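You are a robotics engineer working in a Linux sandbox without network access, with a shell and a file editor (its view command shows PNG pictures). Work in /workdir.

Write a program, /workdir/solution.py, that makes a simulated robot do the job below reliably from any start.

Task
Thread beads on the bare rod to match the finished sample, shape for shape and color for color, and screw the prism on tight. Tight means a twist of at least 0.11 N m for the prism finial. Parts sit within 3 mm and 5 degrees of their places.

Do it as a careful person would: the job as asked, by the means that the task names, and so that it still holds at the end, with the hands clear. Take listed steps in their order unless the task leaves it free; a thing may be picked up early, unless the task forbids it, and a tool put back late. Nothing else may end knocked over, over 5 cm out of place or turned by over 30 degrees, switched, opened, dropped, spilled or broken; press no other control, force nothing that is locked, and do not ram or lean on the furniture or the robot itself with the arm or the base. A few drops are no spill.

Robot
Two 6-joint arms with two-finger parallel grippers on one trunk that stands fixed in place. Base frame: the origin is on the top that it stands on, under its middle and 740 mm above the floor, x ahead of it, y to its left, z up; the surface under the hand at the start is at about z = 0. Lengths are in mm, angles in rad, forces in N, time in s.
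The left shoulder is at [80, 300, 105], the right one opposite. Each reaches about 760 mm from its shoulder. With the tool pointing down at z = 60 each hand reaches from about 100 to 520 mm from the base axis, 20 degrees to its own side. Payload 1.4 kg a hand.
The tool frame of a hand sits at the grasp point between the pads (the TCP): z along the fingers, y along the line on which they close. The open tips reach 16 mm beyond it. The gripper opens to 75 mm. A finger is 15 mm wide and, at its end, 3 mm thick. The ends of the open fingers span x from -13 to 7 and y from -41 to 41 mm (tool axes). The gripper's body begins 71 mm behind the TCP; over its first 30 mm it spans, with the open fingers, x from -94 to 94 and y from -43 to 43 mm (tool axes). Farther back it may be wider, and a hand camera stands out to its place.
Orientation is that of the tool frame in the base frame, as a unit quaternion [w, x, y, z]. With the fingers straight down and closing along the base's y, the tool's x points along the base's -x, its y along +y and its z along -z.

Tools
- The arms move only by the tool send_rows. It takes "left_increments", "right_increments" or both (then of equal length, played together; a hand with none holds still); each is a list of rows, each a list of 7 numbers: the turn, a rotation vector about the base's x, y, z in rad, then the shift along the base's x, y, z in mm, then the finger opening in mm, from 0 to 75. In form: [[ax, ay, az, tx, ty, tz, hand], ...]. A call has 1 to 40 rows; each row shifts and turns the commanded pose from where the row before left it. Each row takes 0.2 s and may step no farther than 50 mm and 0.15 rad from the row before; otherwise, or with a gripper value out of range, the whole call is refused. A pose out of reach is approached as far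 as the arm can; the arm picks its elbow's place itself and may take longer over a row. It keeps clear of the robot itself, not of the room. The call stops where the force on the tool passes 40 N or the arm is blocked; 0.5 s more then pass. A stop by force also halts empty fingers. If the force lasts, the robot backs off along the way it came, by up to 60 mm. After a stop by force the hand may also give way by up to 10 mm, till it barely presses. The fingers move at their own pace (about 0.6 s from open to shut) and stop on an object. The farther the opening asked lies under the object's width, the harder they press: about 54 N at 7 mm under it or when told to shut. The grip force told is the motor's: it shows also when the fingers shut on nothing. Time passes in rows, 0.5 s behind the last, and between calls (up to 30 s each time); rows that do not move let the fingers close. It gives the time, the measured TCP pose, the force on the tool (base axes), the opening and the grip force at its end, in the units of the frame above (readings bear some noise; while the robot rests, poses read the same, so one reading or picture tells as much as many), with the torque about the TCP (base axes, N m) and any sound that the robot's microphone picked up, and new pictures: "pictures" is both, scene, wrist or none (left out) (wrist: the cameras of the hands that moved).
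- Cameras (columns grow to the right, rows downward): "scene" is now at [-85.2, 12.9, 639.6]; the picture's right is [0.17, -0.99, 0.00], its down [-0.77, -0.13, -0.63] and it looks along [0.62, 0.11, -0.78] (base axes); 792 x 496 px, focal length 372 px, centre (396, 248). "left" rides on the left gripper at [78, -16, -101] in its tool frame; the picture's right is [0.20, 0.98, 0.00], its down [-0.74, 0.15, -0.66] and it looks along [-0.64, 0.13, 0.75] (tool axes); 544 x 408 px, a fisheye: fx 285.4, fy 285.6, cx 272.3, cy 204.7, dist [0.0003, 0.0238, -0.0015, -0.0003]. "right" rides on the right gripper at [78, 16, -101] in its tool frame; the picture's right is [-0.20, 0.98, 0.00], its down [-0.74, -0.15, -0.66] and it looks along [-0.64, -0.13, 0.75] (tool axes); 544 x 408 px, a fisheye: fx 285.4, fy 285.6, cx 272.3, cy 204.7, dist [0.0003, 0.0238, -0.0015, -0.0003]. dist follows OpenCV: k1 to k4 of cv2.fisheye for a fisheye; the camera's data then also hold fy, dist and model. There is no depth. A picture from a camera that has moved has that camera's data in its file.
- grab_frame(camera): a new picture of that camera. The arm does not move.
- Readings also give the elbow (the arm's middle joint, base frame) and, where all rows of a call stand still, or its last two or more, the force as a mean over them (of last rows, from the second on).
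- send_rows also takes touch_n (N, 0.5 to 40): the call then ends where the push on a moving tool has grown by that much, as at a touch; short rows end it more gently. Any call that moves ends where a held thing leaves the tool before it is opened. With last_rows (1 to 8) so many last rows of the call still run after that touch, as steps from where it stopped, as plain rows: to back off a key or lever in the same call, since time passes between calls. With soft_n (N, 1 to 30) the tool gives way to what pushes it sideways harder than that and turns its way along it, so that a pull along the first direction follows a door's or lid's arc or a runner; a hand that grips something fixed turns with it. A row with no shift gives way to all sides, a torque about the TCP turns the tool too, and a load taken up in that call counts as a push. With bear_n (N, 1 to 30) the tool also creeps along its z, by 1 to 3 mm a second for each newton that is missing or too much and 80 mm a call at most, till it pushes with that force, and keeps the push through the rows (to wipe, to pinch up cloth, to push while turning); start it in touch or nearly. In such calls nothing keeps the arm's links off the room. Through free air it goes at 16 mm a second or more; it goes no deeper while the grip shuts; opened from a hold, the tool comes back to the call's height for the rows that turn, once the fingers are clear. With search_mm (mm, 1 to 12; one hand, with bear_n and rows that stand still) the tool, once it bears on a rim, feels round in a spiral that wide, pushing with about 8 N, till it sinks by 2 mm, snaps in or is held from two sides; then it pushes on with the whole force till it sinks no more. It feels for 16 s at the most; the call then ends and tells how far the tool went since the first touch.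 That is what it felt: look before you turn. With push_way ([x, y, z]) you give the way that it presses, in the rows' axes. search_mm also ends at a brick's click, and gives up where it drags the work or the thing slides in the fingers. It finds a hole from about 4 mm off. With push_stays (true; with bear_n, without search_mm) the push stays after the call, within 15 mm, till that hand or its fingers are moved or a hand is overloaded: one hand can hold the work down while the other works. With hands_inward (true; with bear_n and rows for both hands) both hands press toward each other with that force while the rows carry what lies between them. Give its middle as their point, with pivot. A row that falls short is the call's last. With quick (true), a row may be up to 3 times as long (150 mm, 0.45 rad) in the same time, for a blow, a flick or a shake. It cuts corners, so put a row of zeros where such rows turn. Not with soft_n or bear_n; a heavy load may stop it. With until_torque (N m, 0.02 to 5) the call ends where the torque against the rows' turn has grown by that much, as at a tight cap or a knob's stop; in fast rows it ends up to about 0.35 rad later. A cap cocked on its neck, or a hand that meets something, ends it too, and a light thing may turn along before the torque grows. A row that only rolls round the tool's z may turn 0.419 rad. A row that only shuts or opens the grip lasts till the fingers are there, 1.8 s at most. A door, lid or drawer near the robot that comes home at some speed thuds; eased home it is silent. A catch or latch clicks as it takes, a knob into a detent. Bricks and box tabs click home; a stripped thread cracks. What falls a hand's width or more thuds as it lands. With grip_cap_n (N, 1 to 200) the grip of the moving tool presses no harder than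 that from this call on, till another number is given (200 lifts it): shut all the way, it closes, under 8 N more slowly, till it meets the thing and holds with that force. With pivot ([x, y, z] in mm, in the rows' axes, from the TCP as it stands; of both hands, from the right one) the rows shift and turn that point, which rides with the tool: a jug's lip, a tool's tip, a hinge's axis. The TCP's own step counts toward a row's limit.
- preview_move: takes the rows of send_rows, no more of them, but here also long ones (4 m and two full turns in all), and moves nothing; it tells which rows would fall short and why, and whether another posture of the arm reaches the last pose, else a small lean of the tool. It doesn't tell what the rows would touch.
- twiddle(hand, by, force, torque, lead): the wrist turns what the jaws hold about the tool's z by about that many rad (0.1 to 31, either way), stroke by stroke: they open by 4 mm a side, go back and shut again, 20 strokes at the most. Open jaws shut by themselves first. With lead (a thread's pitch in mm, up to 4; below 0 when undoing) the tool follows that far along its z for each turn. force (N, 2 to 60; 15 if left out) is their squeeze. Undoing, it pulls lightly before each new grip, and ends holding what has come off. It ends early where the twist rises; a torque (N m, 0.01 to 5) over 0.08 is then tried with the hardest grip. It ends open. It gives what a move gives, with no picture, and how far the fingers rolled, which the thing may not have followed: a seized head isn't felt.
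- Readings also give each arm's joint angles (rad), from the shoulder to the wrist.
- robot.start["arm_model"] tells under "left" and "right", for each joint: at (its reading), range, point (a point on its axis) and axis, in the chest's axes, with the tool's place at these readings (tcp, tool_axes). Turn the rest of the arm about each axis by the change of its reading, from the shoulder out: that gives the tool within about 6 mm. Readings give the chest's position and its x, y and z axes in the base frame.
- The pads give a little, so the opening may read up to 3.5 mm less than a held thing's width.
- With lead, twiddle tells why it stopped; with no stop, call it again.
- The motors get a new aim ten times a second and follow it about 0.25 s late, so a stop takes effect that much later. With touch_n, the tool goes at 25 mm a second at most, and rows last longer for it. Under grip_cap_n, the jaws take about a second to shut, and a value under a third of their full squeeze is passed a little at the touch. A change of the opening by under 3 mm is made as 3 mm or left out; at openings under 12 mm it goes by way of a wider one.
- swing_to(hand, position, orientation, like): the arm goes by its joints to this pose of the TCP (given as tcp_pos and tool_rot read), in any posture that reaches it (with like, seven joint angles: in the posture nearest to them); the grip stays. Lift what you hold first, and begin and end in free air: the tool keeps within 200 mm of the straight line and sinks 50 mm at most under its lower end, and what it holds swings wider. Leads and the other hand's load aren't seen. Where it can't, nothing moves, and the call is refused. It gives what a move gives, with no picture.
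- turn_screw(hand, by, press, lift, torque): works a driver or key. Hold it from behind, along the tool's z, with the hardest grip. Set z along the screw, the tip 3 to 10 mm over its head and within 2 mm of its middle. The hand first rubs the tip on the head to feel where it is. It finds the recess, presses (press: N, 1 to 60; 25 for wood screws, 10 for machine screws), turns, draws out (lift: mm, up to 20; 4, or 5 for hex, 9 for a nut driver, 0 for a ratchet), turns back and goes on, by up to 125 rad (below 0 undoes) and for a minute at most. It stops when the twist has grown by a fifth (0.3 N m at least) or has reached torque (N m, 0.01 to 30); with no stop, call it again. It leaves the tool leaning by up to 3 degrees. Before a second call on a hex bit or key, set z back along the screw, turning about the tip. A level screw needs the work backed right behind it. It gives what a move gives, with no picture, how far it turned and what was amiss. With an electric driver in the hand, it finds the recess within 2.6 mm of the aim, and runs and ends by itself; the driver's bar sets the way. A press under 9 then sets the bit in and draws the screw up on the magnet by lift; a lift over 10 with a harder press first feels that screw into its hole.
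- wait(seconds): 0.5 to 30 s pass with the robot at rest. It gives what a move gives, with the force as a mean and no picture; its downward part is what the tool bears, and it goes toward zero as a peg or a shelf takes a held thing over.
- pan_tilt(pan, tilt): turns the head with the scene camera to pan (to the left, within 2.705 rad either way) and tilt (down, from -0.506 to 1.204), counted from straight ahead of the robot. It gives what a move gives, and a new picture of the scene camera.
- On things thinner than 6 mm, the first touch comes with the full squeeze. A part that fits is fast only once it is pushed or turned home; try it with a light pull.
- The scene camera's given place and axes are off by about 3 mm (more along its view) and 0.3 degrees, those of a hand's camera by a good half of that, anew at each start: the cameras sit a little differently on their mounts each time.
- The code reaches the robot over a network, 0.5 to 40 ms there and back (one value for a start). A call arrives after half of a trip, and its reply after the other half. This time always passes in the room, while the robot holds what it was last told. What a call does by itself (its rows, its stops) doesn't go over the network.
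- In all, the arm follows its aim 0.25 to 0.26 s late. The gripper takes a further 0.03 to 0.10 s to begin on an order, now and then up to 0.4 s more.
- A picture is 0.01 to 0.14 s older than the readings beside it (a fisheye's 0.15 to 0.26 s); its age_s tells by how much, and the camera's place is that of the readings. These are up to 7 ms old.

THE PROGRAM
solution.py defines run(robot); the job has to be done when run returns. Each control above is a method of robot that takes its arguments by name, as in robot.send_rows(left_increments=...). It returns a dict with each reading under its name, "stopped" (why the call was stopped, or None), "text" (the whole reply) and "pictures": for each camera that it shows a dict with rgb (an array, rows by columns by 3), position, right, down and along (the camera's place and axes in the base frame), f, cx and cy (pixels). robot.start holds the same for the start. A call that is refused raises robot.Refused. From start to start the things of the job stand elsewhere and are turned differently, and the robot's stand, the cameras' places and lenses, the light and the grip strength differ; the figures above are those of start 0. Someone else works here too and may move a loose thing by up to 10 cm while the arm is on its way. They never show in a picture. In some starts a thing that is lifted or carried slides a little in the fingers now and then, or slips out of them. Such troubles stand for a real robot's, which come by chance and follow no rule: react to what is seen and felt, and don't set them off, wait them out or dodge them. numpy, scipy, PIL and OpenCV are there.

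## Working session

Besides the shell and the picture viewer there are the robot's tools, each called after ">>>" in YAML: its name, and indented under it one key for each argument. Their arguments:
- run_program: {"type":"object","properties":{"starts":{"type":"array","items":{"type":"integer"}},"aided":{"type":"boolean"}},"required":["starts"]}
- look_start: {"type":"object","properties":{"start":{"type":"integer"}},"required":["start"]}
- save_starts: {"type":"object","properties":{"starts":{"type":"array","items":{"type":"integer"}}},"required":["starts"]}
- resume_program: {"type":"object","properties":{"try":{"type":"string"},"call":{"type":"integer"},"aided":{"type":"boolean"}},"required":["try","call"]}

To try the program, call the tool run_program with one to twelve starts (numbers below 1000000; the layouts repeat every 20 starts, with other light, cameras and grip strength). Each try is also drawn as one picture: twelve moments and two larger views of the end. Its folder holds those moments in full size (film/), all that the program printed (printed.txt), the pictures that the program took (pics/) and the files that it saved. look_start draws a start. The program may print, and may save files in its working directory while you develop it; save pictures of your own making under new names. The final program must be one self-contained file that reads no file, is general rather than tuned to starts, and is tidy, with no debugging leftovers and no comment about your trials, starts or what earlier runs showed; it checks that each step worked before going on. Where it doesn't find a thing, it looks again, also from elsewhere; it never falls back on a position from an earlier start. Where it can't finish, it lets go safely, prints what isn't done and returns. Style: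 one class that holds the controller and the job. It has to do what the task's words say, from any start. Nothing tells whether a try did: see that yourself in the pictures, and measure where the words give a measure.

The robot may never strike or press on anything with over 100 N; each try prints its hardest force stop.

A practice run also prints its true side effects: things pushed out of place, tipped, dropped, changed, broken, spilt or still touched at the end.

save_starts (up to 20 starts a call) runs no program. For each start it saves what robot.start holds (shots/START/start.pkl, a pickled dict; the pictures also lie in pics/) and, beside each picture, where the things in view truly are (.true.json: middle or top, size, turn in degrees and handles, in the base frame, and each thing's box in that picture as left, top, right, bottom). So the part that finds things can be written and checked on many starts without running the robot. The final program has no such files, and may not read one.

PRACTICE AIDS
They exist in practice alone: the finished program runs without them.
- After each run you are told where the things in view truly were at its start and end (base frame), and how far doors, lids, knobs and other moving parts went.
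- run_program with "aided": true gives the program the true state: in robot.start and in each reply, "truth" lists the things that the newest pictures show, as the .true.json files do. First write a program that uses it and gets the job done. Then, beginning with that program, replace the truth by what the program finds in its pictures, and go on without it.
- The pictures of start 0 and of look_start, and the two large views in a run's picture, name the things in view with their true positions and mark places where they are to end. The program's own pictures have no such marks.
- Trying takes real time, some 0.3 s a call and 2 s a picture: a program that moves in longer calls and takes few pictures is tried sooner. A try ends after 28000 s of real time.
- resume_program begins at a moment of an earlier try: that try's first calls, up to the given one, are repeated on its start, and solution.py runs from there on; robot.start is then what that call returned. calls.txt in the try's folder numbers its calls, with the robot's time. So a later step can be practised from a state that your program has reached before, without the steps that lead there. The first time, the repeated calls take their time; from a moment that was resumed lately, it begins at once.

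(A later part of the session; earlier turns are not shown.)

```bash
cd /workdir && cat src/e_*.py src/f_*.py | head -330
```

```text
# ---------------------------------------------------------------- calibration

def camera_pose(camera, state):
    """The true pose of a hand camera for its joint readings and play, or of the scene camera for its given pose."""
    if camera.side == "scene":
        R = turn(state[..., 3:])
        return state[..., :3] + R @ camera.errors[:3], R @ turn(camera.errors[3:])
    return eye_pose(camera, state[..., :6], state[..., 6])


def align(view, things):
    """Turns a roughly known view so that the coloured beads in it fall on the known ones; tells whether they do."""
    pairs = [(way, unit(thing.p - view.p)) for colour, way, width in colour_blobs(view) for thing in things
             if thing.colour == colour and 15 < width * norm(thing.p - view.p) < 45
             and norm(way - unit(thing.p - view.p)) < 0.35]
    if len(pairs) < 3:
        return False
    seen, known = np.swapaxes(pairs, 0, 1)
    first, second = np.triu_indices(len(pairs), 1)

    def frames(ways):
        middle, across = unit(ways[first] + ways[second]), unit(ways[first] - ways[second])
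        return np.stack([middle, across, np.cross(middle, across)], -1)

    turns = frames(known) @ inverse(frames(seen))
    agree = np.exp(-(norm(seen @ inverse(turns) - known) / 0.04) ** 2)
    best = np.argmax(agree.sum(1) + 5 * np.trace(turns, axis1=1, axis2=2))
    if agree[best].sum() < 2.4:
        return False
    view.R = Rotation.align_vectors(known, seen, agree[best])[0].as_matrix() @ view.R
    return True


def calibrate(cameras, things, rounds=4):
    """Adjusts the errors of both arms and the scene camera, and the things' places, to all that was sighted."""
    things = [thing for thing in things if thing.sights]
    edges = np.cumsum([0] + [len(camera.errors) for camera in cameras])
    places = np.reshape([thing.p for thing in things], (-1, 3))
    mean = np.r_[ERROR_MEAN, ERROR_MEAN, np.zeros(6), places[:, :2].ravel()]
    spread = np.r_[ERROR_SPREAD, ERROR_SPREAD, HEAD_ERROR_SPREAD, np.full(2 * len(things), 30)]
    x = np.concatenate([camera.errors for camera in cameras] + [places[:, :2].ravel()])
    groups = [[(i, s.state, s.way, s.offset, s.doubt) for i, thing in enumerate(things) for s in thing.sights.values()
               if s.side == camera.side] for camera in cameras]
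    groups = {k: [np.array(column) for column in zip(*group)] for k, group in enumerate(groups) if group}

    def misses(k, values):
        index, states, ways, offsets, doubts = groups[k]
        cameras[k].errors = values[edges[k]:edges[k + 1]]
        places[:, :2] = values[edges[-1]:].reshape(-1, 2)
        p, R = camera_pose(cameras[k], states)
        return (apply(inverse(R), unit(places[index] + offsets - p)) - ways) / doubts[:, None]

    for left in range(rounds)[::-1]:
        normal, pull = np.eye(len(x)), (mean - x) / spread
        for k, (index, *_) in groups.items():
            miss, J = misses(k, x), np.zeros((len(index), 3, len(x)))
            for j in range(edges[k], edges[k + 1]):
                J[..., j] = (misses(k, x + 1e-4 * spread * (np.arange(len(x)) == j)) - miss) / 1e-4
            for axis in (0, 1):
                nudge = np.r_[np.zeros(edges[-1]), np.tile(np.eye(2)[axis], len(things))]
                J[np.arange(len(index)), :, edges[-1] + 2 * index + axis] = (misses(k, x + 1e-4 * spread * nudge) - miss) / 1e-4
            weight = np.repeat(1 / (1 + (norm(miss) / 2 ** max(1, left)) ** 2), 3)
            J = J.reshape(-1, len(x))
            normal += J.T * weight @ J
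            pull -= J.T @ (weight * miss.ravel())
        x = x + spread * np.linalg.solve(normal, pull)
    for k in groups:
        misses(k, x)
    for thing, p in zip(things, places):
        thing.p = p


# ---------------------------------------------------------------- the job

HEAD_POLE = [block((0, 0), 25, 60), block((0, 0), 90, 46), block((-35, 0), 250, 35), block((-130, 0), 560, 45)]
PAD = np.array([0.0, 0.0, 7.0])
TIP_CORNERS = np.array([[7, 0, 16], [-2, 0, 16]])
MOST_LEAD = np.array([0.06, 0.06, 0.06, 9, 9, 12])
LIFT, HOVER, CLEAR = 60, 10, 28
HOLDING_FORCE = 12
SEATING_TWIST, TIGHT_TWIST, AIMED_TWIST = 0.07, 0.14, 0.18


def make_thing(kind, colour, p, R=np.eye(3)):
    return SimpleNamespace(kind=kind, colour=colour, shape=None, p=p, R=R, sights={}, fits={}, holes={}, scores={},
                           examined=[], faith=0)


def length_of(thing):
    return 2 * PRISM_HALF if thing.kind == "prism" else SHAPES[thing.shape].height


def extent(thing, way):
    vertices = np.vstack([NUT, GLASS]) if thing.kind == "prism" else SHAPES[thing.shape].vertices
    return np.ptp(way @ thing.R @ vertices.T, axis=-1)


def lying(thing):
    return abs(thing.R[2, 2]) < 0.95


def hole_of(bead):
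    """The way that a bead's hole runs by all its sightings, and how sure that is."""
    evidence = sum(bead.holes.values(), 0.25 * (HOLE_POSES[:, 2, 2] > 0.99))
    return HOLE_POSES[np.argmax(evidence), :, 2], evidence.max()


def steepness(view, p):
    return unit(view.p - p)[2]


def name_of(thing):
    return "the prism" if thing.colour == "brass" else f"the {thing.shape} {thing.colour} bead"


def make_load(thing, p, R):
    """A thing as it sits in a tool that takes it at this pose."""
    axes = R.T @ thing.R
    if thing.kind == "bead" and lying(thing) and axes[0, 2] > 0:
        axes = axes * [1, -1, -1]
    return SimpleNamespace(thing=thing, p=(thing.p - p) @ R, R=axes, rest_axes=axes, lean=np.arctan2(-R[2, 0], -R[2, 2]),
                           size=PRISM_HALF if thing.kind == "prism" else 17, width=extent(thing, R[:, 1]),
                           tries=2 * (abs(axes[1, 2]) < 0.1))


def raised(p, R, height):
    """The tool pose on the way up from this one, which runs between straight up and straight back."""
    return p + np.asarray(height)[..., None] * unit(UP - R[..., 2]), R


def pose_on_rod(load, heading, tip, gap):
    """The tool pose that holds the load upright, its lower end this far over the rod's tip; high up it draws back."""
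    axis = load.R[:, 2]
    R = attitude(heading, np.arctan2(-axis[0], -axis[2]))
    R = turn(np.cross(R @ axis, UP)) @ R
    back = np.maximum(gap - HOVER, 0)[..., None] * 1.5 * yawed(heading)[..., 0]
    return tip + np.multiply.outer(gap + length_of(load.thing) / 2, UP) - back - R @ load.p, R


def pose_on_prism(middle, heading, lean):
    R = attitude(heading, lean)
    return middle + 5 * UP - 4 * R[..., 2], R


class BeadThreader:
    def __init__(self, robot):
        self.robot = robot
        self.arms = [make_arm(robot.start, side) for side in ("left", "right")]
        self.head = SimpleNamespace(side="scene", errors=np.zeros(6))
        self.random = np.random.default_rng(0)
        self.reply = self.rod = self.sample = None
        self.loose, self.former, self.clutter, self.pattern, self.stack = [], [], [], [], []
        self.occupied = np.zeros(CELLS.shape[:2], bool)
        self.combed, self.twists = False, [0.0]
        self.read(robot.start)

    # ------------------------------------------------------------ moving

    def read(self, reply):
        self.reply = reply
        for arm in self.arms:
            q = read_joints(arm, reply)
            arm.play = np.clip(arm.play - (q[0] - arm.q[0]), -BACKLASH, BACKLASH)
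            arm.q, arm.width = q, reply[arm.side + "_gripper_width"]
            arm.p, arm.R = true_pose(arm, q, arm.play)

    def other(self, arm):
        return self.arms[arm is self.arms[0]]

    def send(self, arm, postures):
        """Sends a row for each posture and tells whether all of them ran."""
        points, _, axes = chain(arm, np.reshape(postures, (-1, 6)))
        rows = []
        for p, R in zip(points[:, 6], axes):
            before, arm.aim, arm.command = arm.command, (p, R), (p + arm.lead[3:], turn(arm.lead[:3]) @ R)
            step = difference(arm.command, before)
            parts = 1 + int(max(norm(step[:3]) / 0.149, norm(step[3:]) / 49))
            rows += [np.r_[step / parts, arm.opening].tolist()] * parts
        for first in range(0, len(rows), 40):
            self.read(self.robot.send_rows(**{arm.side + "_increments": rows[first:first + 40]}))
            cut_short = self.reply["stopped"] or "out of reach" in self.reply["text"]
            if cut_short:
                arm.aim = arm.command = tool_reading(self.reply, arm.side)
            if arm.load is not None and (arm.width < 0.4 * arm.load.width or "left the tool" in self.reply["text"]):
                lost, arm.load = arm.load.thing, None
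                raise RuntimeError(f"{name_of(lost)} left the fingers")
            if cut_short:
                return False
        return True

    def trim(self, arm, shift_gain, turn_gain=0.0):
        """Makes the next rows take up a share of what the soft joints trail their command by."""
        trail = difference(arm.aim, tool_reading(self.reply, arm.side))
        arm.lead = np.clip(arm.lead + np.r_[turn_gain * trail[:3], shift_gain * trail[3:]], -MOST_LEAD, MOST_LEAD)

    def follow(self, arm, postures, pace):
        """Runs through closely spaced postures at up to pace mm a row, easing in and out."""
        points, _, R = chain(arm, postures)
        turned = np.maximum(norm(turn_vector(R[1:] @ inverse(R[:-1]))), np.abs(np.diff(postures, axis=0)).max(1))
        along = np.r_[0, np.cumsum(np.maximum(norm(np.diff(points[:, 6], axis=0)), 300 * turned) + 1e-6)]
        count = int(np.ceil(along[-1] / pace)) + 3
        steps = np.minimum(np.minimum(np.arange(count) + 1, count - np.arange(count)), 4)
        return self.send(arm, interpolate(np.cumsum(steps) / steps.sum() * along[-1], along, postures))

    def glide(self, arm, p, R, pace=20):
        share = np.linspace(0, 1, 12)[:, None]
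        postures = solve(arm, arm.p + share * (p - arm.p), turn(share * turn_vector(R @ arm.R.T)) @ arm.R)
        return self.follow(arm, np.clip(postures, arm.low - 0.03, arm.high + 0.03), pace)

    def settle(self, arm, p, R, tolerance, tries=5):
        for _ in range(tries):
            if norm((p - arm.p) * [1, 1, 0.6]) < tolerance:
                break
            self.trim(arm, 0.8, 0.3)
            self.send(arm, solve(arm, p, R))
        return norm(p - arm.p)

    def travel(self, arm, goal):
        for _ in range(4):
            if norm((goal - arm.q) * JOINT_LEVERS) < 25:
                return
            path = find_path(arm, goal, self.room(arm), self.random)
            if path is None:
                break
            arm.lead *= 0.5
            self.trim(arm, 0.3, 0.3)
            self.follow(arm, np.vstack([joint_line(a, b) for a, b in zip(path, path[1:])]), 40)
            if self.reply["stopped"]:
                break
        arm.failed.append(goal)
        raise RuntimeError(f"the {arm.side} arm found no free way")

    def park(self, *arms):
        for arm in arms:
            self.travel(arm, arm.parked)

    def grip(self, arm, opening, force=200):
        arm.opening = float(opening)
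        self.read(self.robot.send_rows(**{arm.side + "_increments": [[0] * 6 + [arm.opening]]}, grip_cap_n=force))

    # ------------------------------------------------------------ the room as it is known

    def stack_top(self):
        return SEAT + sum(length_of(piece) - BEDDING for piece in self.stack)

    def rod_tip(self):
        return self.rod.p * LEVEL + ROD_TOP * UP

    def room(self, mover=None, without=None, parked=False, foot_top=FOOT_TOP):
        blocks = HEAD_POLE + self.clutter
        for thing in self.loose:
            if thing is not without:
                half = (PRISM_HALF - PRISM_RADIUS, 0) if thing.kind == "prism" else (0, 0)
                blocks.append(block(thing.p, thing.p[2] + extent(thing, UP) / 2, 17, bearing(thing.R[:, 2]), half))
        for stand in filter(None, (self.rod, self.sample)):
            blocks.append(block(stand.p, foot_top, 0, bearing(stand.R[:, 0]), (FOOT_HALF, FOOT_HALF)))
            if stand is not without:
                top = SAMPLE_TOP if stand is self.sample else self.stack_top()
                blocks += [block(stand.p, top, 17), block(stand.p, ROD_TOP, 3)]
        balls = [arm_balls(arm, arm.parked if parked else arm.q, arm.width) for arm in self.arms if arm is not mover]
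        return SimpleNamespace(blocks=blocks, balls=np.vstack(balls))

    def floor_at(self, p):
        on_foot = any(np.abs((p - stand.p) @ stand.R)[:2].max() < FOOT_HALF for stand in (self.rod, self.sample))
        return FOOT_TOP if on_foot else 0

    def retire(self, thing):
        """Keeps the sightings of a thing that leaves its place, for they still tell about the cameras."""
        if len(thing.sights) > 1:
            self.former.append(SimpleNamespace(p=thing.p, sights=thing.sights))
        thing.sights = {}

    def forget(self, thing):
        self.retire(thing)
        self.loose = [other for other in self.loose if other is not thing]

    # ------------------------------------------------------------ seeing

    def look(self, *cameras):
        self.read(self.robot.wait(seconds=0.5))
        views = []
        for camera in cameras:
            view = make_view(self.robot.grab_frame(camera=camera.side)["pictures"][camera.side])
            scene = camera is self.head
            view.camera, view.key = camera, "scene" if scene else (camera.side, self.reply["t"])
            view.state = np.r_[view.p, turn_vector(view.R)] if scene else np.r_[camera.q, camera.play]
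            self.place_view(view)
            views.append(view)
        return views

    def place_view(self, view):
        view.p, view.R = camera_pose(view.camera, view.state)
        view.jaws = [(arm.p + sign * (arm.width / 2 + 1) * arm.R[:, 1], arm.R * [1, sign, 1])
                     for arm in self.arms for sign in (1, -1)]

    def adjust(self, view):
        calibrate(self.arms + [self.head], [self.rod, self.sample] + self.loose + self.former)
        self.read(self.reply)
        self.place_view(view)

    def in_sight(self, view, p, thing=None):
        return (in_frame(view, p, 18 * view.f[0] / norm(p - view.p)) and not behind_fingers(view, p[None])[0]
                and not hidden(view.p, p, self.room(without=thing)))

    def note(self, view, thing, seen, offset=0 * UP, blur=1.0):
        doubt = blur * np.hypot(0.35 / view.f[0], 0.4 / norm(seen - view.p))
        thing.sights[view.key, round(offset[2])] = SimpleNamespace(
            side=view.camera.side, state=view.state, way=unit(seen - view.p) @ view.R, offset=offset, doubt=doubt)

    def follow_up(self, view, thing, seen):
        """Takes a thing that shows clearly beside its known place as moved."""
        if norm(np.cross(unit(seen - view.p), thing.p - view.p)) > 4 or not thing.sights:
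            self.retire(thing)
            thing.p = landing(view, seen - view.p, thing.p[2])
            thing.fits, thing.holes, thing.examined = {}, {}, []

    def fit_loose(self, view, thing, reach):
        """How each shape that the thing may have fits near its known place, and the best of these fits."""
        if thing.kind == "prism":
            found = fit_prism(view, thing.p + NUT_MIDDLE * thing.R[:, 2], reach)
            return {"prism": found}, found
        base, (hole, evidence) = thing.p * LEVEL + self.floor_at(thing.p) * UP, hole_of(thing)
        for axes in ([hole], [hole, *yawed(np.arange(0, 180, 15) * DEG)[:, 0]]):
            fits = {shape: fit_loose_bead(view, thing.colour, base, shape, axes, reach) for shape in shapes_of(thing.colour)}
            best = max(fits.values(), key=lambda found: found.score)
            if evidence > 0.6 or best.match > (0.75 if thing.colour in HUES else 0.9):
                break
        return fits, best

    def sight_loose(self, view, thing, reach, needed, trusted=True):
```

```bash
cd /workdir && cat src/e_*.py src/f_*.py | tail -n +331
```

```text
        """Seeks a bead or the prism near its known place and notes where, in what shape and how turned it shows."""
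        fits, found = self.fit_loose(view, thing, reach)
        if found.match < needed * (0.55 if thing.kind == "prism" else 1):
            return False
        before = hole_of(thing)[0]
        if trusted:
            self.follow_up(view, thing, found.p)
        if thing.kind == "bead" and thing.colour in HUES:
            thing.holes[view.key] = hole_depths(view, found.p, 22 if found is fits["cube"] else 27)
            if abs(rest_poses("round", hole_of(thing)[0])[0, :, 2] @ rest_poses("round", before)[0, :, 2]) < 0.99:
                thing.fits = {}
                fits, found = self.fit_loose(view, thing, reach)
        thing.fits[view.key] = (view.f[0] / norm(thing.p - view.p) * found.match) ** 3, fits
        weights, all_fits = zip(*thing.fits.values())
        thing.scores = {shape: np.average([f[shape].score for f in all_fits], weights=weights) for shape in fits}
        thing.shape = max(fits, key=thing.scores.get)
        thing.R = all_fits[np.argmax(weights)][thing.shape].R
        thing.p = thing.p * LEVEL + (self.floor_at(thing.p) + extent(thing, UP) / 2) * UP
        self.note(view, thing, found.p, blur=4 if lying(thing) else 0.9 / found.match)
        return True

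    def sight_stand(self, view, stand):
        """Notes where a stand's foot and its bare tip show."""
        foot = fit([view], [(FOOT_FACE, "white")], stand.p, stand.R, [3, 3, 3, 0, 0, 0.1], 6)
        if self.in_sight(view, stand.p, stand) and steepness(view, stand.p) > 0.25 and foot.match > 0.5:
            if view.camera is self.head:
                self.follow_up(view, stand, foot.p)
                stand.R = foot.R
            self.note(view, stand, foot.p)
        bare = stand is self.rod and self.stack_top() < ROD_TOP - 30
        if bare and view.camera is not self.head and self.in_sight(view, self.rod_tip(), stand):
            tip = fit([view], [rod_part(25)], self.rod_tip(), stand.R, [3, 3, 3, 0, 0, 0], 6)
            if tip.match > 0.55:
                self.note(view, stand, tip.p, self.rod_tip() - stand.p, 1.5)

    def candidates(self, view):
        """Things that may show in a picture and are not yet known."""
        spots = []
        for colour, way, width in colour_blobs(view, self.loose):
            p = landing(view, way, 13 + self.floor_at(landing(view, way, 13 + FOOT_TOP)))
            if 11 < width * norm(p - view.p) < (28 if colour == "brass" else 42):
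                spots.append((colour, p))
        for colour, p in spots + list(disc_spots(view)):
            known = any(norm(p - thing.p) < (18 if thing.kind == "bead" else 30)
                        for thing in [self.rod, self.sample] + self.loose)
            inside = (WORK_LOW < p[:2]).all() and (p[:2] < WORK_HIGH).all()
            if inside and not known and steepness(view, p) > 0.45 and self.in_sight(view, p):
                yield make_thing("prism", colour, p - NUT_MIDDLE * UP) if colour == "brass" else make_thing("bead", colour, p)

    def survey(self, view):
        """Brings what is known of the room, the arms and the cameras up to date with a picture."""
        self.clutter = []
        for stand in (self.rod, self.sample):
            self.sight_stand(view, stand)
        for thing in self.loose:
            if self.in_sight(view, thing.p, thing) and (view.camera is self.head or norm(thing.p - view.p) < 520):
                steep = steepness(view, thing.p) > 0.35
                seen = self.sight_loose(view, thing, 7, 0.55, trusted=steep)
                thing.faith = min(thing.faith + steep * (1 if seen else -1), 2)
                if thing.faith < 0:
                    self.forget(thing)
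        self.adjust(view)
        for thing in self.candidates(view):
            if self.sight_loose(view, thing, 8, 0.72 if thing.kind == "bead" and thing.colour in HUES else 0.82):
                self.loose.append(thing)
                self.occupied &= norm(CELLS - thing.p) > 45
        if view.camera is self.head:
            mark_clutter(view, self.room(), self.occupied)
        self.clutter = clutter_blocks(self.occupied)

    def find_stands(self, view):
        """Finds the sample and the rod where they are not yet known, or no longer stand."""
        feet = find_feet(view)
        if self.sample is None or self.rod is None:
            self.sample = next((make_thing("stand", None, f.p, f.R) for f in feet if f.beaded and not f.bare), self.sample)
            self.rod = next((make_thing("stand", None, f.p, f.R) for f in feet if f.bare), self.rod)
        else:
            feet = [foot for foot in feet if foot.match > 0.65]
            apart = np.array([[norm(foot.p - stand.p) for foot in feet] for stand in (self.rod, self.sample)])
            for i, j in zip(*linear_sum_assignment(np.minimum(apart, 150))):
                if apart[i, j] < 150:
                    stand = (self.rod, self.sample)[i]
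                    self.follow_up(view, stand, feet[j].p)
                    stand.R = feet[j].R
        return self.sample is not None and self.rod is not None

    def overview(self):
        """Surveys the whole table from the head, with the arms out of the way."""
        self.park(*self.arms)
        for pan in (0, 0.4, -0.4):
            if norm(np.subtract(self.reply["head pan, tilt"], [pan, 0.98])) > 0.02:
                self.read(self.robot.pan_tilt(pan=pan, tilt=0.98))
            view, = self.look(self.head)
            if self.find_stands(view):
                self.survey(view)
                return view
        raise RuntimeError("the rod or the sample is nowhere to be seen")

    def vantages(self, arm, target, distances, elevations, margin, subject=None, roll=0.0):
        """Free postures from which the hand's camera has a point in clear sight, and the camera's place in each."""
        uniform = self.random.uniform
        for count, aside in ((1200, 0), (4000, 0.7)):
            heading = bearing(target - arm.base) + (1.5 + aside) * uniform(-1, 1, count)
            down = uniform(*elevations, count) * DEG
            way = attitude(heading, np.pi / 2 - down)[..., 2]
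            eyes = target - uniform(*distances, (count, 1)) * way
            R = attitude(heading + uniform(-aside, aside, count), uniform(58 - 25 * aside, 75, count) * DEG - down)
            R = turn(way * uniform(-roll, roll, (count, 1))) @ R
            q, local = solve(arm, eyes - R @ arm.eye, R), apply(inverse(R @ arm.eye_axes), way)
            fine = (slack(arm, q) > 0.05) & (np.abs(local[:, 0]) < 0.68) & (np.abs(local[:, 1] + 0.34) < 0.24)
            q, eyes = q[fine], eyes[fine]
            good = (clearance(arm, q, self.room(arm), 75) > margin) & ~hidden(eyes, target, self.room(arm, subject))
            if good.sum() > 5:
                break
        return q[good], eyes[good]

    def look_from(self, arm, q):
        arm.opening = 75.0
        self.travel(arm, q)
        return self.look(arm)[0]

    def learn_arm(self, arm):
        """Learns an arm's errors by looking at the beads and the rod from postures that differ widely."""
        visited, aligned = [], 0
        for _ in range(14):
            beads = np.array([thing.p for thing in self.loose if thing.colour in HUES])
            if aligned < 5:
                target = beads[self.random.choice(len(beads), 4 if aligned else 30)].mean(0)
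                q, _ = self.vantages(arm, target, (230, 420), (35, 80), 35 if aligned > 1 else 60, roll=0.2 * aligned)
            else:
                q, _ = self.vantages(arm, self.rod_tip(), (170, 300), (15, 45), 25, self.rod)
            if not len(q):
                continue
            eyes, axes = eye_pose(arm, q)
            local = unit(beads - eyes[:, None]) @ axes
            shown = ((local[..., 2] > 0.72) & (-0.5 < local[..., 1]) & (local[..., 1] < -0.1)).sum(1)
            novelty = np.min([norm(q - earlier) for earlier in visited], axis=0) if visited else 0
            visited.append(q[np.argmax(np.minimum(shown, 5) + 0.1 * shown + aligned * novelty)])
            view = self.look_from(arm, visited[-1])
            if aligned < 5:
                if not align(view, self.loose):
                    continue
                for thing in self.loose:
                    if thing.kind == "bead" and self.in_sight(view, thing.p, thing):
                        self.sight_loose(view, thing, 12, 0.6, trusted=False)
                self.adjust(view)
            self.survey(view)
            if aligned in (3, 5):
                self.survey(*self.look(self.head))
            aligned += 1
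            if aligned == 8:
                break
        if aligned < 3:
            raise RuntimeError(f"the {arm.side} hand's camera did not recognise the beads")

    def side_views(self, arm, stand):
        """Pictures of a stand's column from the side, at three heights."""
        views = []
        for height in (60, 140, 220):
            target = stand.p * LEVEL + height * UP
            q, eyes = self.vantages(arm, target, (170, 380), (0, 25), 25, stand)
            if len(q):
                views.append(self.look_from(arm, q[np.argmin(norm(eyes - target) + 1.5 * (eyes - target)[:, 2])]))
                self.survey(views[-1])
        return views

    def study(self):
        """Finds the things, calibrates the arms and reads the sample."""
        for arm in self.arms:
            self.glide(arm, *true_pose(arm, arm.parked * [0, 1, 1, 1, 1, 1]), 30)
        self.overview()
        if sum(thing.colour in HUES for thing in self.loose) < 3:
            raise RuntimeError("the beads are nowhere to be seen")
        for arm in self.arms:
            self.learn_arm(arm)
            self.overview()
        views = []
        for _ in range(3):
            for arm in self.arms:
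                views += self.side_views(arm, self.sample)
                self.park(arm)
            for view in views:
                view.p, view.R = camera_pose(view.camera, view.state)
            self.pattern = views and read_stack(views, self.sample.p)
            if self.pattern:
                print("The sample, from the bottom:", ", ".join(f"{bead.shape} {bead.colour}" for bead in self.pattern))
                return
        raise RuntimeError("the sample could not be read")
```

```bash
cd /workdir && head -270 src/g_*.py
```

```text
    # ------------------------------------------------------------ choosing and planning

    def wanted(self):
        """The loose thing that goes on the rod next, or None if none is known."""
        slots = self.pattern[len(self.stack):]
        if not slots:
            prisms = [thing for thing in self.loose if thing.kind == "prism"]
            return max(prisms, key=lambda thing: thing.faith + thing.scores["prism"], default=None)
        slots = [slot for slot in slots if slot.colour == slots[0].colour]
        beads = [thing for thing in self.loose if thing.colour == slots[0].colour]
        misfit = np.full((len(slots), len(beads) + len(slots)), 0.15 if self.combed else 0.03)
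        for i, slot in enumerate(slots):
            for k, bead in enumerate(beads):
                common = max(slot.scores[shape] + bead.scores[shape] for shape in bead.scores)
                misfit[i, k] = slot.scores[slot.shape] + 0.99 * bead.scores[bead.shape] - common - 0.002 * bead.faith
        choice = linear_sum_assignment(misfit)[1][0]
        return beads[choice] if choice < len(beads) else None

    def examine(self, bead):
        """Looks at a coloured bead from new sides till its shape and the way of its hole are plain."""
        for _ in range(6):
            plain = hole_of(bead)[1] > 0.9 and any(weight > 0.5 for weight, _ in bead.fits.values())
            if plain or len(bead.examined) == 5 or not any(bead is thing for thing in self.loose):
                return
            options = []
            for arm in self.arms:
                q, eyes = self.vantages(arm, bead.p, (160, 320), (30, 60), 25, bead)
                apart = np.subtract.outer(bearing(eyes - bead.p), bead.examined)
                novelty = (np.abs(np.sin(apart)) + 0.5 * np.abs(np.sin(apart / 2))).min(1, initial=1.4)
                merit = novelty - norm(eyes - bead.p) / 400 - unit(eyes - bead.p)[:, 2]
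                options += zip(merit, [arm] * len(q), q, bearing(eyes - bead.p))
            if options:
                _, arm, q, side = max(options, key=lambda option: option[0])
                bead.examined.append(side)
                self.park(self.other(arm))
                self.survey(self.look_from(arm, q))

    def seek(self):
        """The thing that goes on next; the hands' cameras comb the table if the head does not see it."""
        colours = [slot.colour for slot in self.pattern[len(self.stack):][:1] if slot.colour in HUES]
        spots = [stand.p * LEVEL + 100 * unit(stand.p * LEVEL) + 13 * UP for stand in (self.rod, self.sample)]
        spots += [np.array([x, y, 13.0]) for x in (330, 540, 120) for y in (120, -120, 370, -370)]
        for spot in spots:
            for arm in sorted(self.arms, key=lambda arm: norm(arm.base - spot)):
                for bead in self.loose:
                    if bead.colour in colours:
                        self.examine(bead)
                if self.combed or self.wanted() is not None:
                    return self.wanted()
                self.park(self.other(arm))
                q, eyes = self.vantages(arm, spot, (220, 420), (35, 85), 30)
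                if len(q):
                    self.survey(self.look_from(arm, q[np.argmax(unit(eyes - spot)[:, 2])]))
        self.combed = True
        return self.seek()

    def rod_heading(self, arm, load):
        """The best heading at which this arm can put its load on the rod, and its merit (-inf if there is none)."""
        headings = bearing(self.rod.p - arm.base) + np.arange(-70, 71, 5) * DEG
        gaps = np.array([[-10 if load.thing.kind == "prism" else -50], [HOVER], [CLEAR]])
        q = solve(arm, *pose_on_rod(load, headings, self.rod_tip(), gaps))
        free, gap = slack(arm, q).min(0), clearance(arm, q, self.room(arm, self.rod, parked=True), 50).min(0)
        across = np.abs(np.sin(headings - bearing(self.rod.p - self.other(arm).base)))
        merit = np.where((free > 0.01) & (gap > 12), 10 * np.minimum(free, 0.2) + np.minimum(gap, 40) / 20 + across
                         - 0.7 * np.abs(q[1, :, 4]), -np.inf)
        return headings[np.argmax(merit)], merit.max()

    def over_table(self, arm, p, R, room, opening):
        """For tool poses at the table: the postures above them, and a merit that is -inf where the way down is barred."""
        q = solve(arm, *raised(p, R, [[0], [LIFT / 2], [LIFT]]))
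        free, gap = slack(arm, q).min(0), np.full(len(p), -1.0)
        gap[free > 0.01] = clearance(arm, q[:, free > 0.01], room, opening, tips_down=True).min(0)
        failures = sum(np.exp(-norm(q[2] - posture) / 0.7) for posture in arm.failed)
        return q[2], np.where(gap > 0, 10 * np.minimum(free, 0.15) + 1.5 * np.sqrt(np.clip(gap, 0, 18))
                              - 0.7 * np.abs(q[0, :, 4]) - 0.3 * np.abs(q[0, :, 5]) - 5 * failures, -np.inf)

    def grasps(self, arm, thing, room):
        """The ways in which an arm can take a thing, best first."""
        if lying(thing):
            headings = bearing(thing.R[:, 2]) + np.arange(0, 360, 180 if thing.kind == "prism" else 90) * DEG
            leans = np.arange(-45, 46, 7.5)
        else:
            sides = SHAPES[thing.shape].sides
            headings = bearing(thing.R[:, 0]) + (np.arange(sides) + 0.5) * 2 * np.pi / sides
            leans = np.array([-30, -15, 0, 15, 30, 34, 38, 42, 45, 47])
        heading, lean = combinations(headings, leans * DEG)
        R = attitude(heading, lean)
        p = thing.p - R @ PAD
        p[:, 2] = np.maximum(p[:, 2], thing.p[2] - extent(thing, UP) / 2 + 1.5 - (R @ TIP_CORNERS.T)[:, 2].min(1))
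        opening = extent(thing, R[..., 1]).max() + 15
        above, merit = self.over_table(arm, p, R, room, opening)
        merit = merit + 2 * np.exp(-norm((above - arm.q) * JOINT_LEVERS) / 40) - lying(thing) * np.abs(lean + 0.4)
        return [SimpleNamespace(arm=arm, p=p[i], R=R[i], above=above[i], merit=merit[i], opening=opening,
                                load=make_load(thing, p[i], R[i])) for i in np.argsort(-merit) if merit[i] > -np.inf]

    def direct_grasp(self, thing, known_as):
        """The best grasp with which a thing can go straight to the rod."""
        best = None
        for arm in self.arms:
            at_rod = {}
            for grasp in self.grasps(arm, thing, self.room(arm, known_as, parked=True)):
                key = tuple(np.round(grasp.load.R[:, 2], 2))
                if key not in at_rod:
                    at_rod[key] = self.rod_heading(arm, grasp.load)[1] if grasp.load.tries else -np.inf
                grasp.merit += at_rod[key]
                if grasp.merit > (-np.inf if best is None else best.merit):
                    best = grasp
        return best

    def handy_place(self, arm, load):
        """A free place to put a load down, if possible one from which it can go straight to the rod."""
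        room = self.room(arm, load.thing, parked=True)
        spots = self.random.uniform([130, -330, 0], [480, 330, 0], (4000, 3))
        space = np.minimum(block_gaps(spots, room.blocks), 70)
        spots, space = spots[space > 40][:500] + extent(load.thing, UP) / 2 * UP, space[space > 40][:500]
        R = attitude(bearing(spots - arm.base) + self.random.uniform(-2, 2, len(spots)), load.lean)
        p = spots - R @ load.p
        above, merit = self.over_table(arm, p, R, room, load.width + 15)
        merit, places = merit + space / 15, []
        for i in self.random.permutation(np.argsort(-merit)[:min(120, np.isfinite(merit).sum())])[:40]:
            moved = make_thing(load.thing.kind, load.thing.colour, spots[i], R[i] @ load.rest_axes)
            moved.shape, moved.scores = load.thing.shape, load.thing.scores
            then = self.direct_grasp(moved, load.thing)
            places.append(SimpleNamespace(p=p[i], R=R[i], above=above[i], thing=moved, useful=then is not None,
                                          merit=merit[i] + (then.merit if then else -10)))
            if sum(place.useful for place in places) == 8:
                break
        return max(places, key=lambda place: place.merit, default=None)

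    def plan_grasp(self, thing):
        """The grasp that takes a thing to the rod or, where none does so well, to a handier place."""
        best = self.direct_grasp(thing, thing)
        if best is not None and best.merit > 6.5:
            return best
        for arm in self.arms:
            for grasp in self.grasps(arm, thing, self.room(arm, thing, parked=True))[:1]:
                place = self.handy_place(arm, grasp.load)
                grasp.merit -= 0 if place and place.useful else 20
                if place and (best is None or grasp.merit > best.merit):
                    best, grasp.load.tries = grasp, 0
        if best is None:
            raise RuntimeError(f"no hand can get at {name_of(thing)}")
        return best

    # ------------------------------------------------------------ taking and putting down

    def approach(self):
        """Brings a hand over the next thing and makes sure of it from close by; gives the grasp."""
        for _ in range(8):
            thing = self.seek()
            if thing is None:
                break
            grasp = self.plan_grasp(thing)
            arm = grasp.arm
            self.park(self.other(arm))
            view = self.look_from(arm, grasp.above)
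            self.survey(view)
            if view.key not in thing.fits and not self.sight_loose(view, thing, 14, 0.5):
                self.forget(thing)
                self.overview()
            elif self.seek() is thing:
                grasp = self.plan_grasp(thing)
                if grasp.arm is arm and norm((grasp.above - arm.q) * JOINT_LEVERS) < 90:
                    return grasp
        raise RuntimeError("the next piece was not found")

    def take(self, grasp):
        arm, thing = grasp.arm, grasp.load.thing
        arm.opening = float(grasp.opening)
        self.travel(arm, grasp.above)
        for height, tolerance in ((32, 2), (6, 1.5), (0, 0.9)):
            p, R = raised(grasp.p, grasp.R, height)
            if not self.glide(arm, p, R, 10) or norm(arm.p - p) > 9 or self.settle(arm, p, R, tolerance, 3) > 5:
                break
        else:
            self.grip(arm, 0, 40)
            if -7 < arm.width - grasp.load.width < 5:
                self.forget(thing)
                arm.load = grasp.load
                arm.load.p = (thing.p - arm.p) @ arm.R * [1, 0, 1]
            else:
                self.grip(arm, grasp.opening)
        self.glide(arm, *raised(grasp.p, grasp.R, LIFT))
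        if arm.load is None:
            arm.failed.append(grasp.above)
            raise RuntimeError(f"the fingers did not get hold of {name_of(thing)}")
        return arm

    def put_down(self, arm):
        load, arm.load = arm.load, None
        place = self.handy_place(arm, load)
        arm.load = load
        if place is None:
            raise RuntimeError(f"there is no free place for {name_of(load.thing)}")
        self.travel(arm, place.above)
        self.glide(arm, place.p + 10 * UP, place.R)
        self.settle(arm, place.p + 10 * UP, place.R, 2, 3)
        self.glide(arm, place.p - 2 * UP, place.R, 3)
        arm.load = None
        self.grip(arm, load.width + 15)
        self.loose.append(place.thing)
        self.glide(arm, *raised(place.p, place.R, LIFT))

    # ------------------------------------------------------------ threading

    def watch_from_side(self, holder):
        """Brings the other hand's camera to where it sees the rod's tip across the holder's line of sight."""
        arm, tip = self.other(holder), self.rod_tip()
        q, eyes = self.vantages(arm, tip, (170, 400), (2, 18), 25, self.rod)
        if not len(q):
            raise RuntimeError("there is no place to watch the rod from")
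        along = unit((eyes - tip) * LEVEL) @ unit((eye_pose(holder, holder.q)[0] - tip) * LEVEL)
        arm.opening = 75.0
        self.travel(arm, q[np.argmin(norm(eyes - tip) + 300 * (along - 0.15) ** 2)])

    def measure_rod(self, views, tip):
        """Finds the rod's tip in the hands' pictures, and shifts the views to agree on it."""
        free = ROD_TOP - self.stack_top() - 1
        parts = [rod_part(min(free, length)) for length in (12, 45)]
        if free < 20:
            top = self.stack[-1]
            parts = [(SHAPES[top.shape].vertices @ top.R.T + (top.p[2] - ROD_TOP) * UP, top.colour)]
        rod = fit(views, parts, tip, np.eye(3), [4, 4, 3, 0.004, 0.004, 0.1], 10)
        for view in views:
            single = fit([view], parts, rod.p, rod.R, [1, 1, 2, 0, 0, 0], 2)
            if single.match < 0.3:
                raise RuntimeError("the rod is not where it stood")
            view.shift = rod.p - single.p
            view.p = view.p + view.shift
        return rod.p if free >= 20 else fit(views, [(rod_part(free)[0], None)], rod.p, rod.R, [0.7, 0.7, 0, 0, 0, 0]).p

    def measure_load(self, arm, views, reach):
        """Finds how the load sits in the fingers, and gives the middle of its lower end."""
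        load, thing = arm.load, arm.load.thing
        part = NUT if thing.kind == "prism" else SHAPES[thing.shape].vertices, thing.colour if thing.colour in HUES else None
        found = fit(views, [part], arm.p + arm.R @ load.p, arm.R @ load.R, [3, 3, 3, 0.015, 0.015, 0.05], reach)
        if found.match < 0.25:
            raise RuntimeError(f"{name_of(thing)} does not show in the fingers")
        load.p, load.R = (found.p - arm.p) @ arm.R, arm.R.T @ found.R
        return found.p - found.R[:, 2] * length_of(thing) / 2

    def enter(self, arm, heading, tip, depth):
        """Lowers the load in small steps, steering it sideways, till it is this deep over the tip or goes no farther."""
        p, R = pose_on_rod(arm.load, heading, tip, 0)
        self.glide(arm, p + 2.5 * UP, R, 3)
        self.settle(arm, p + 2.5 * UP, R, 0.6, 6)
        for sunk in np.arange(0, 30, 2):
            self.trim(arm, 0.8 * LEVEL)
            self.send(arm, solve(arm, p - np.outer([sunk - 1, sunk], UP), R))
            if not sunk - 14 + 8 * abs(R[2, 2]) < p[2] - arm.p[2] < depth:
                break

    def slip_on(self, arm, heading, tip):
        """Steers the load onto the rod by both hands' cameras; gives the rod's tip."""
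        load, cameras = arm.load, (arm, self.other(arm))
        prism = load.thing.kind == "prism"
        for _ in range(6):
            views = self.look(*cameras)
            tip = self.measure_rod(views, tip)
            self.measure_load(arm, views, 8)
            self.enter(arm, heading, tip, 5.5 if prism else 7)
            after = self.look(*cameras)
            for view, earlier in zip(after, views):
                view.p = view.p + earlier.shift
            tip = self.measure_rod(after, tip) if prism else tip
            end = self.measure_load(arm, after, 5) - tip
            if norm(end[:2]) < 3.5 and end[2] < (-2.5 if prism else -4.5):
                return tip
            self.glide(arm, *pose_on_rod(load, heading, tip, HOVER), 5)
```

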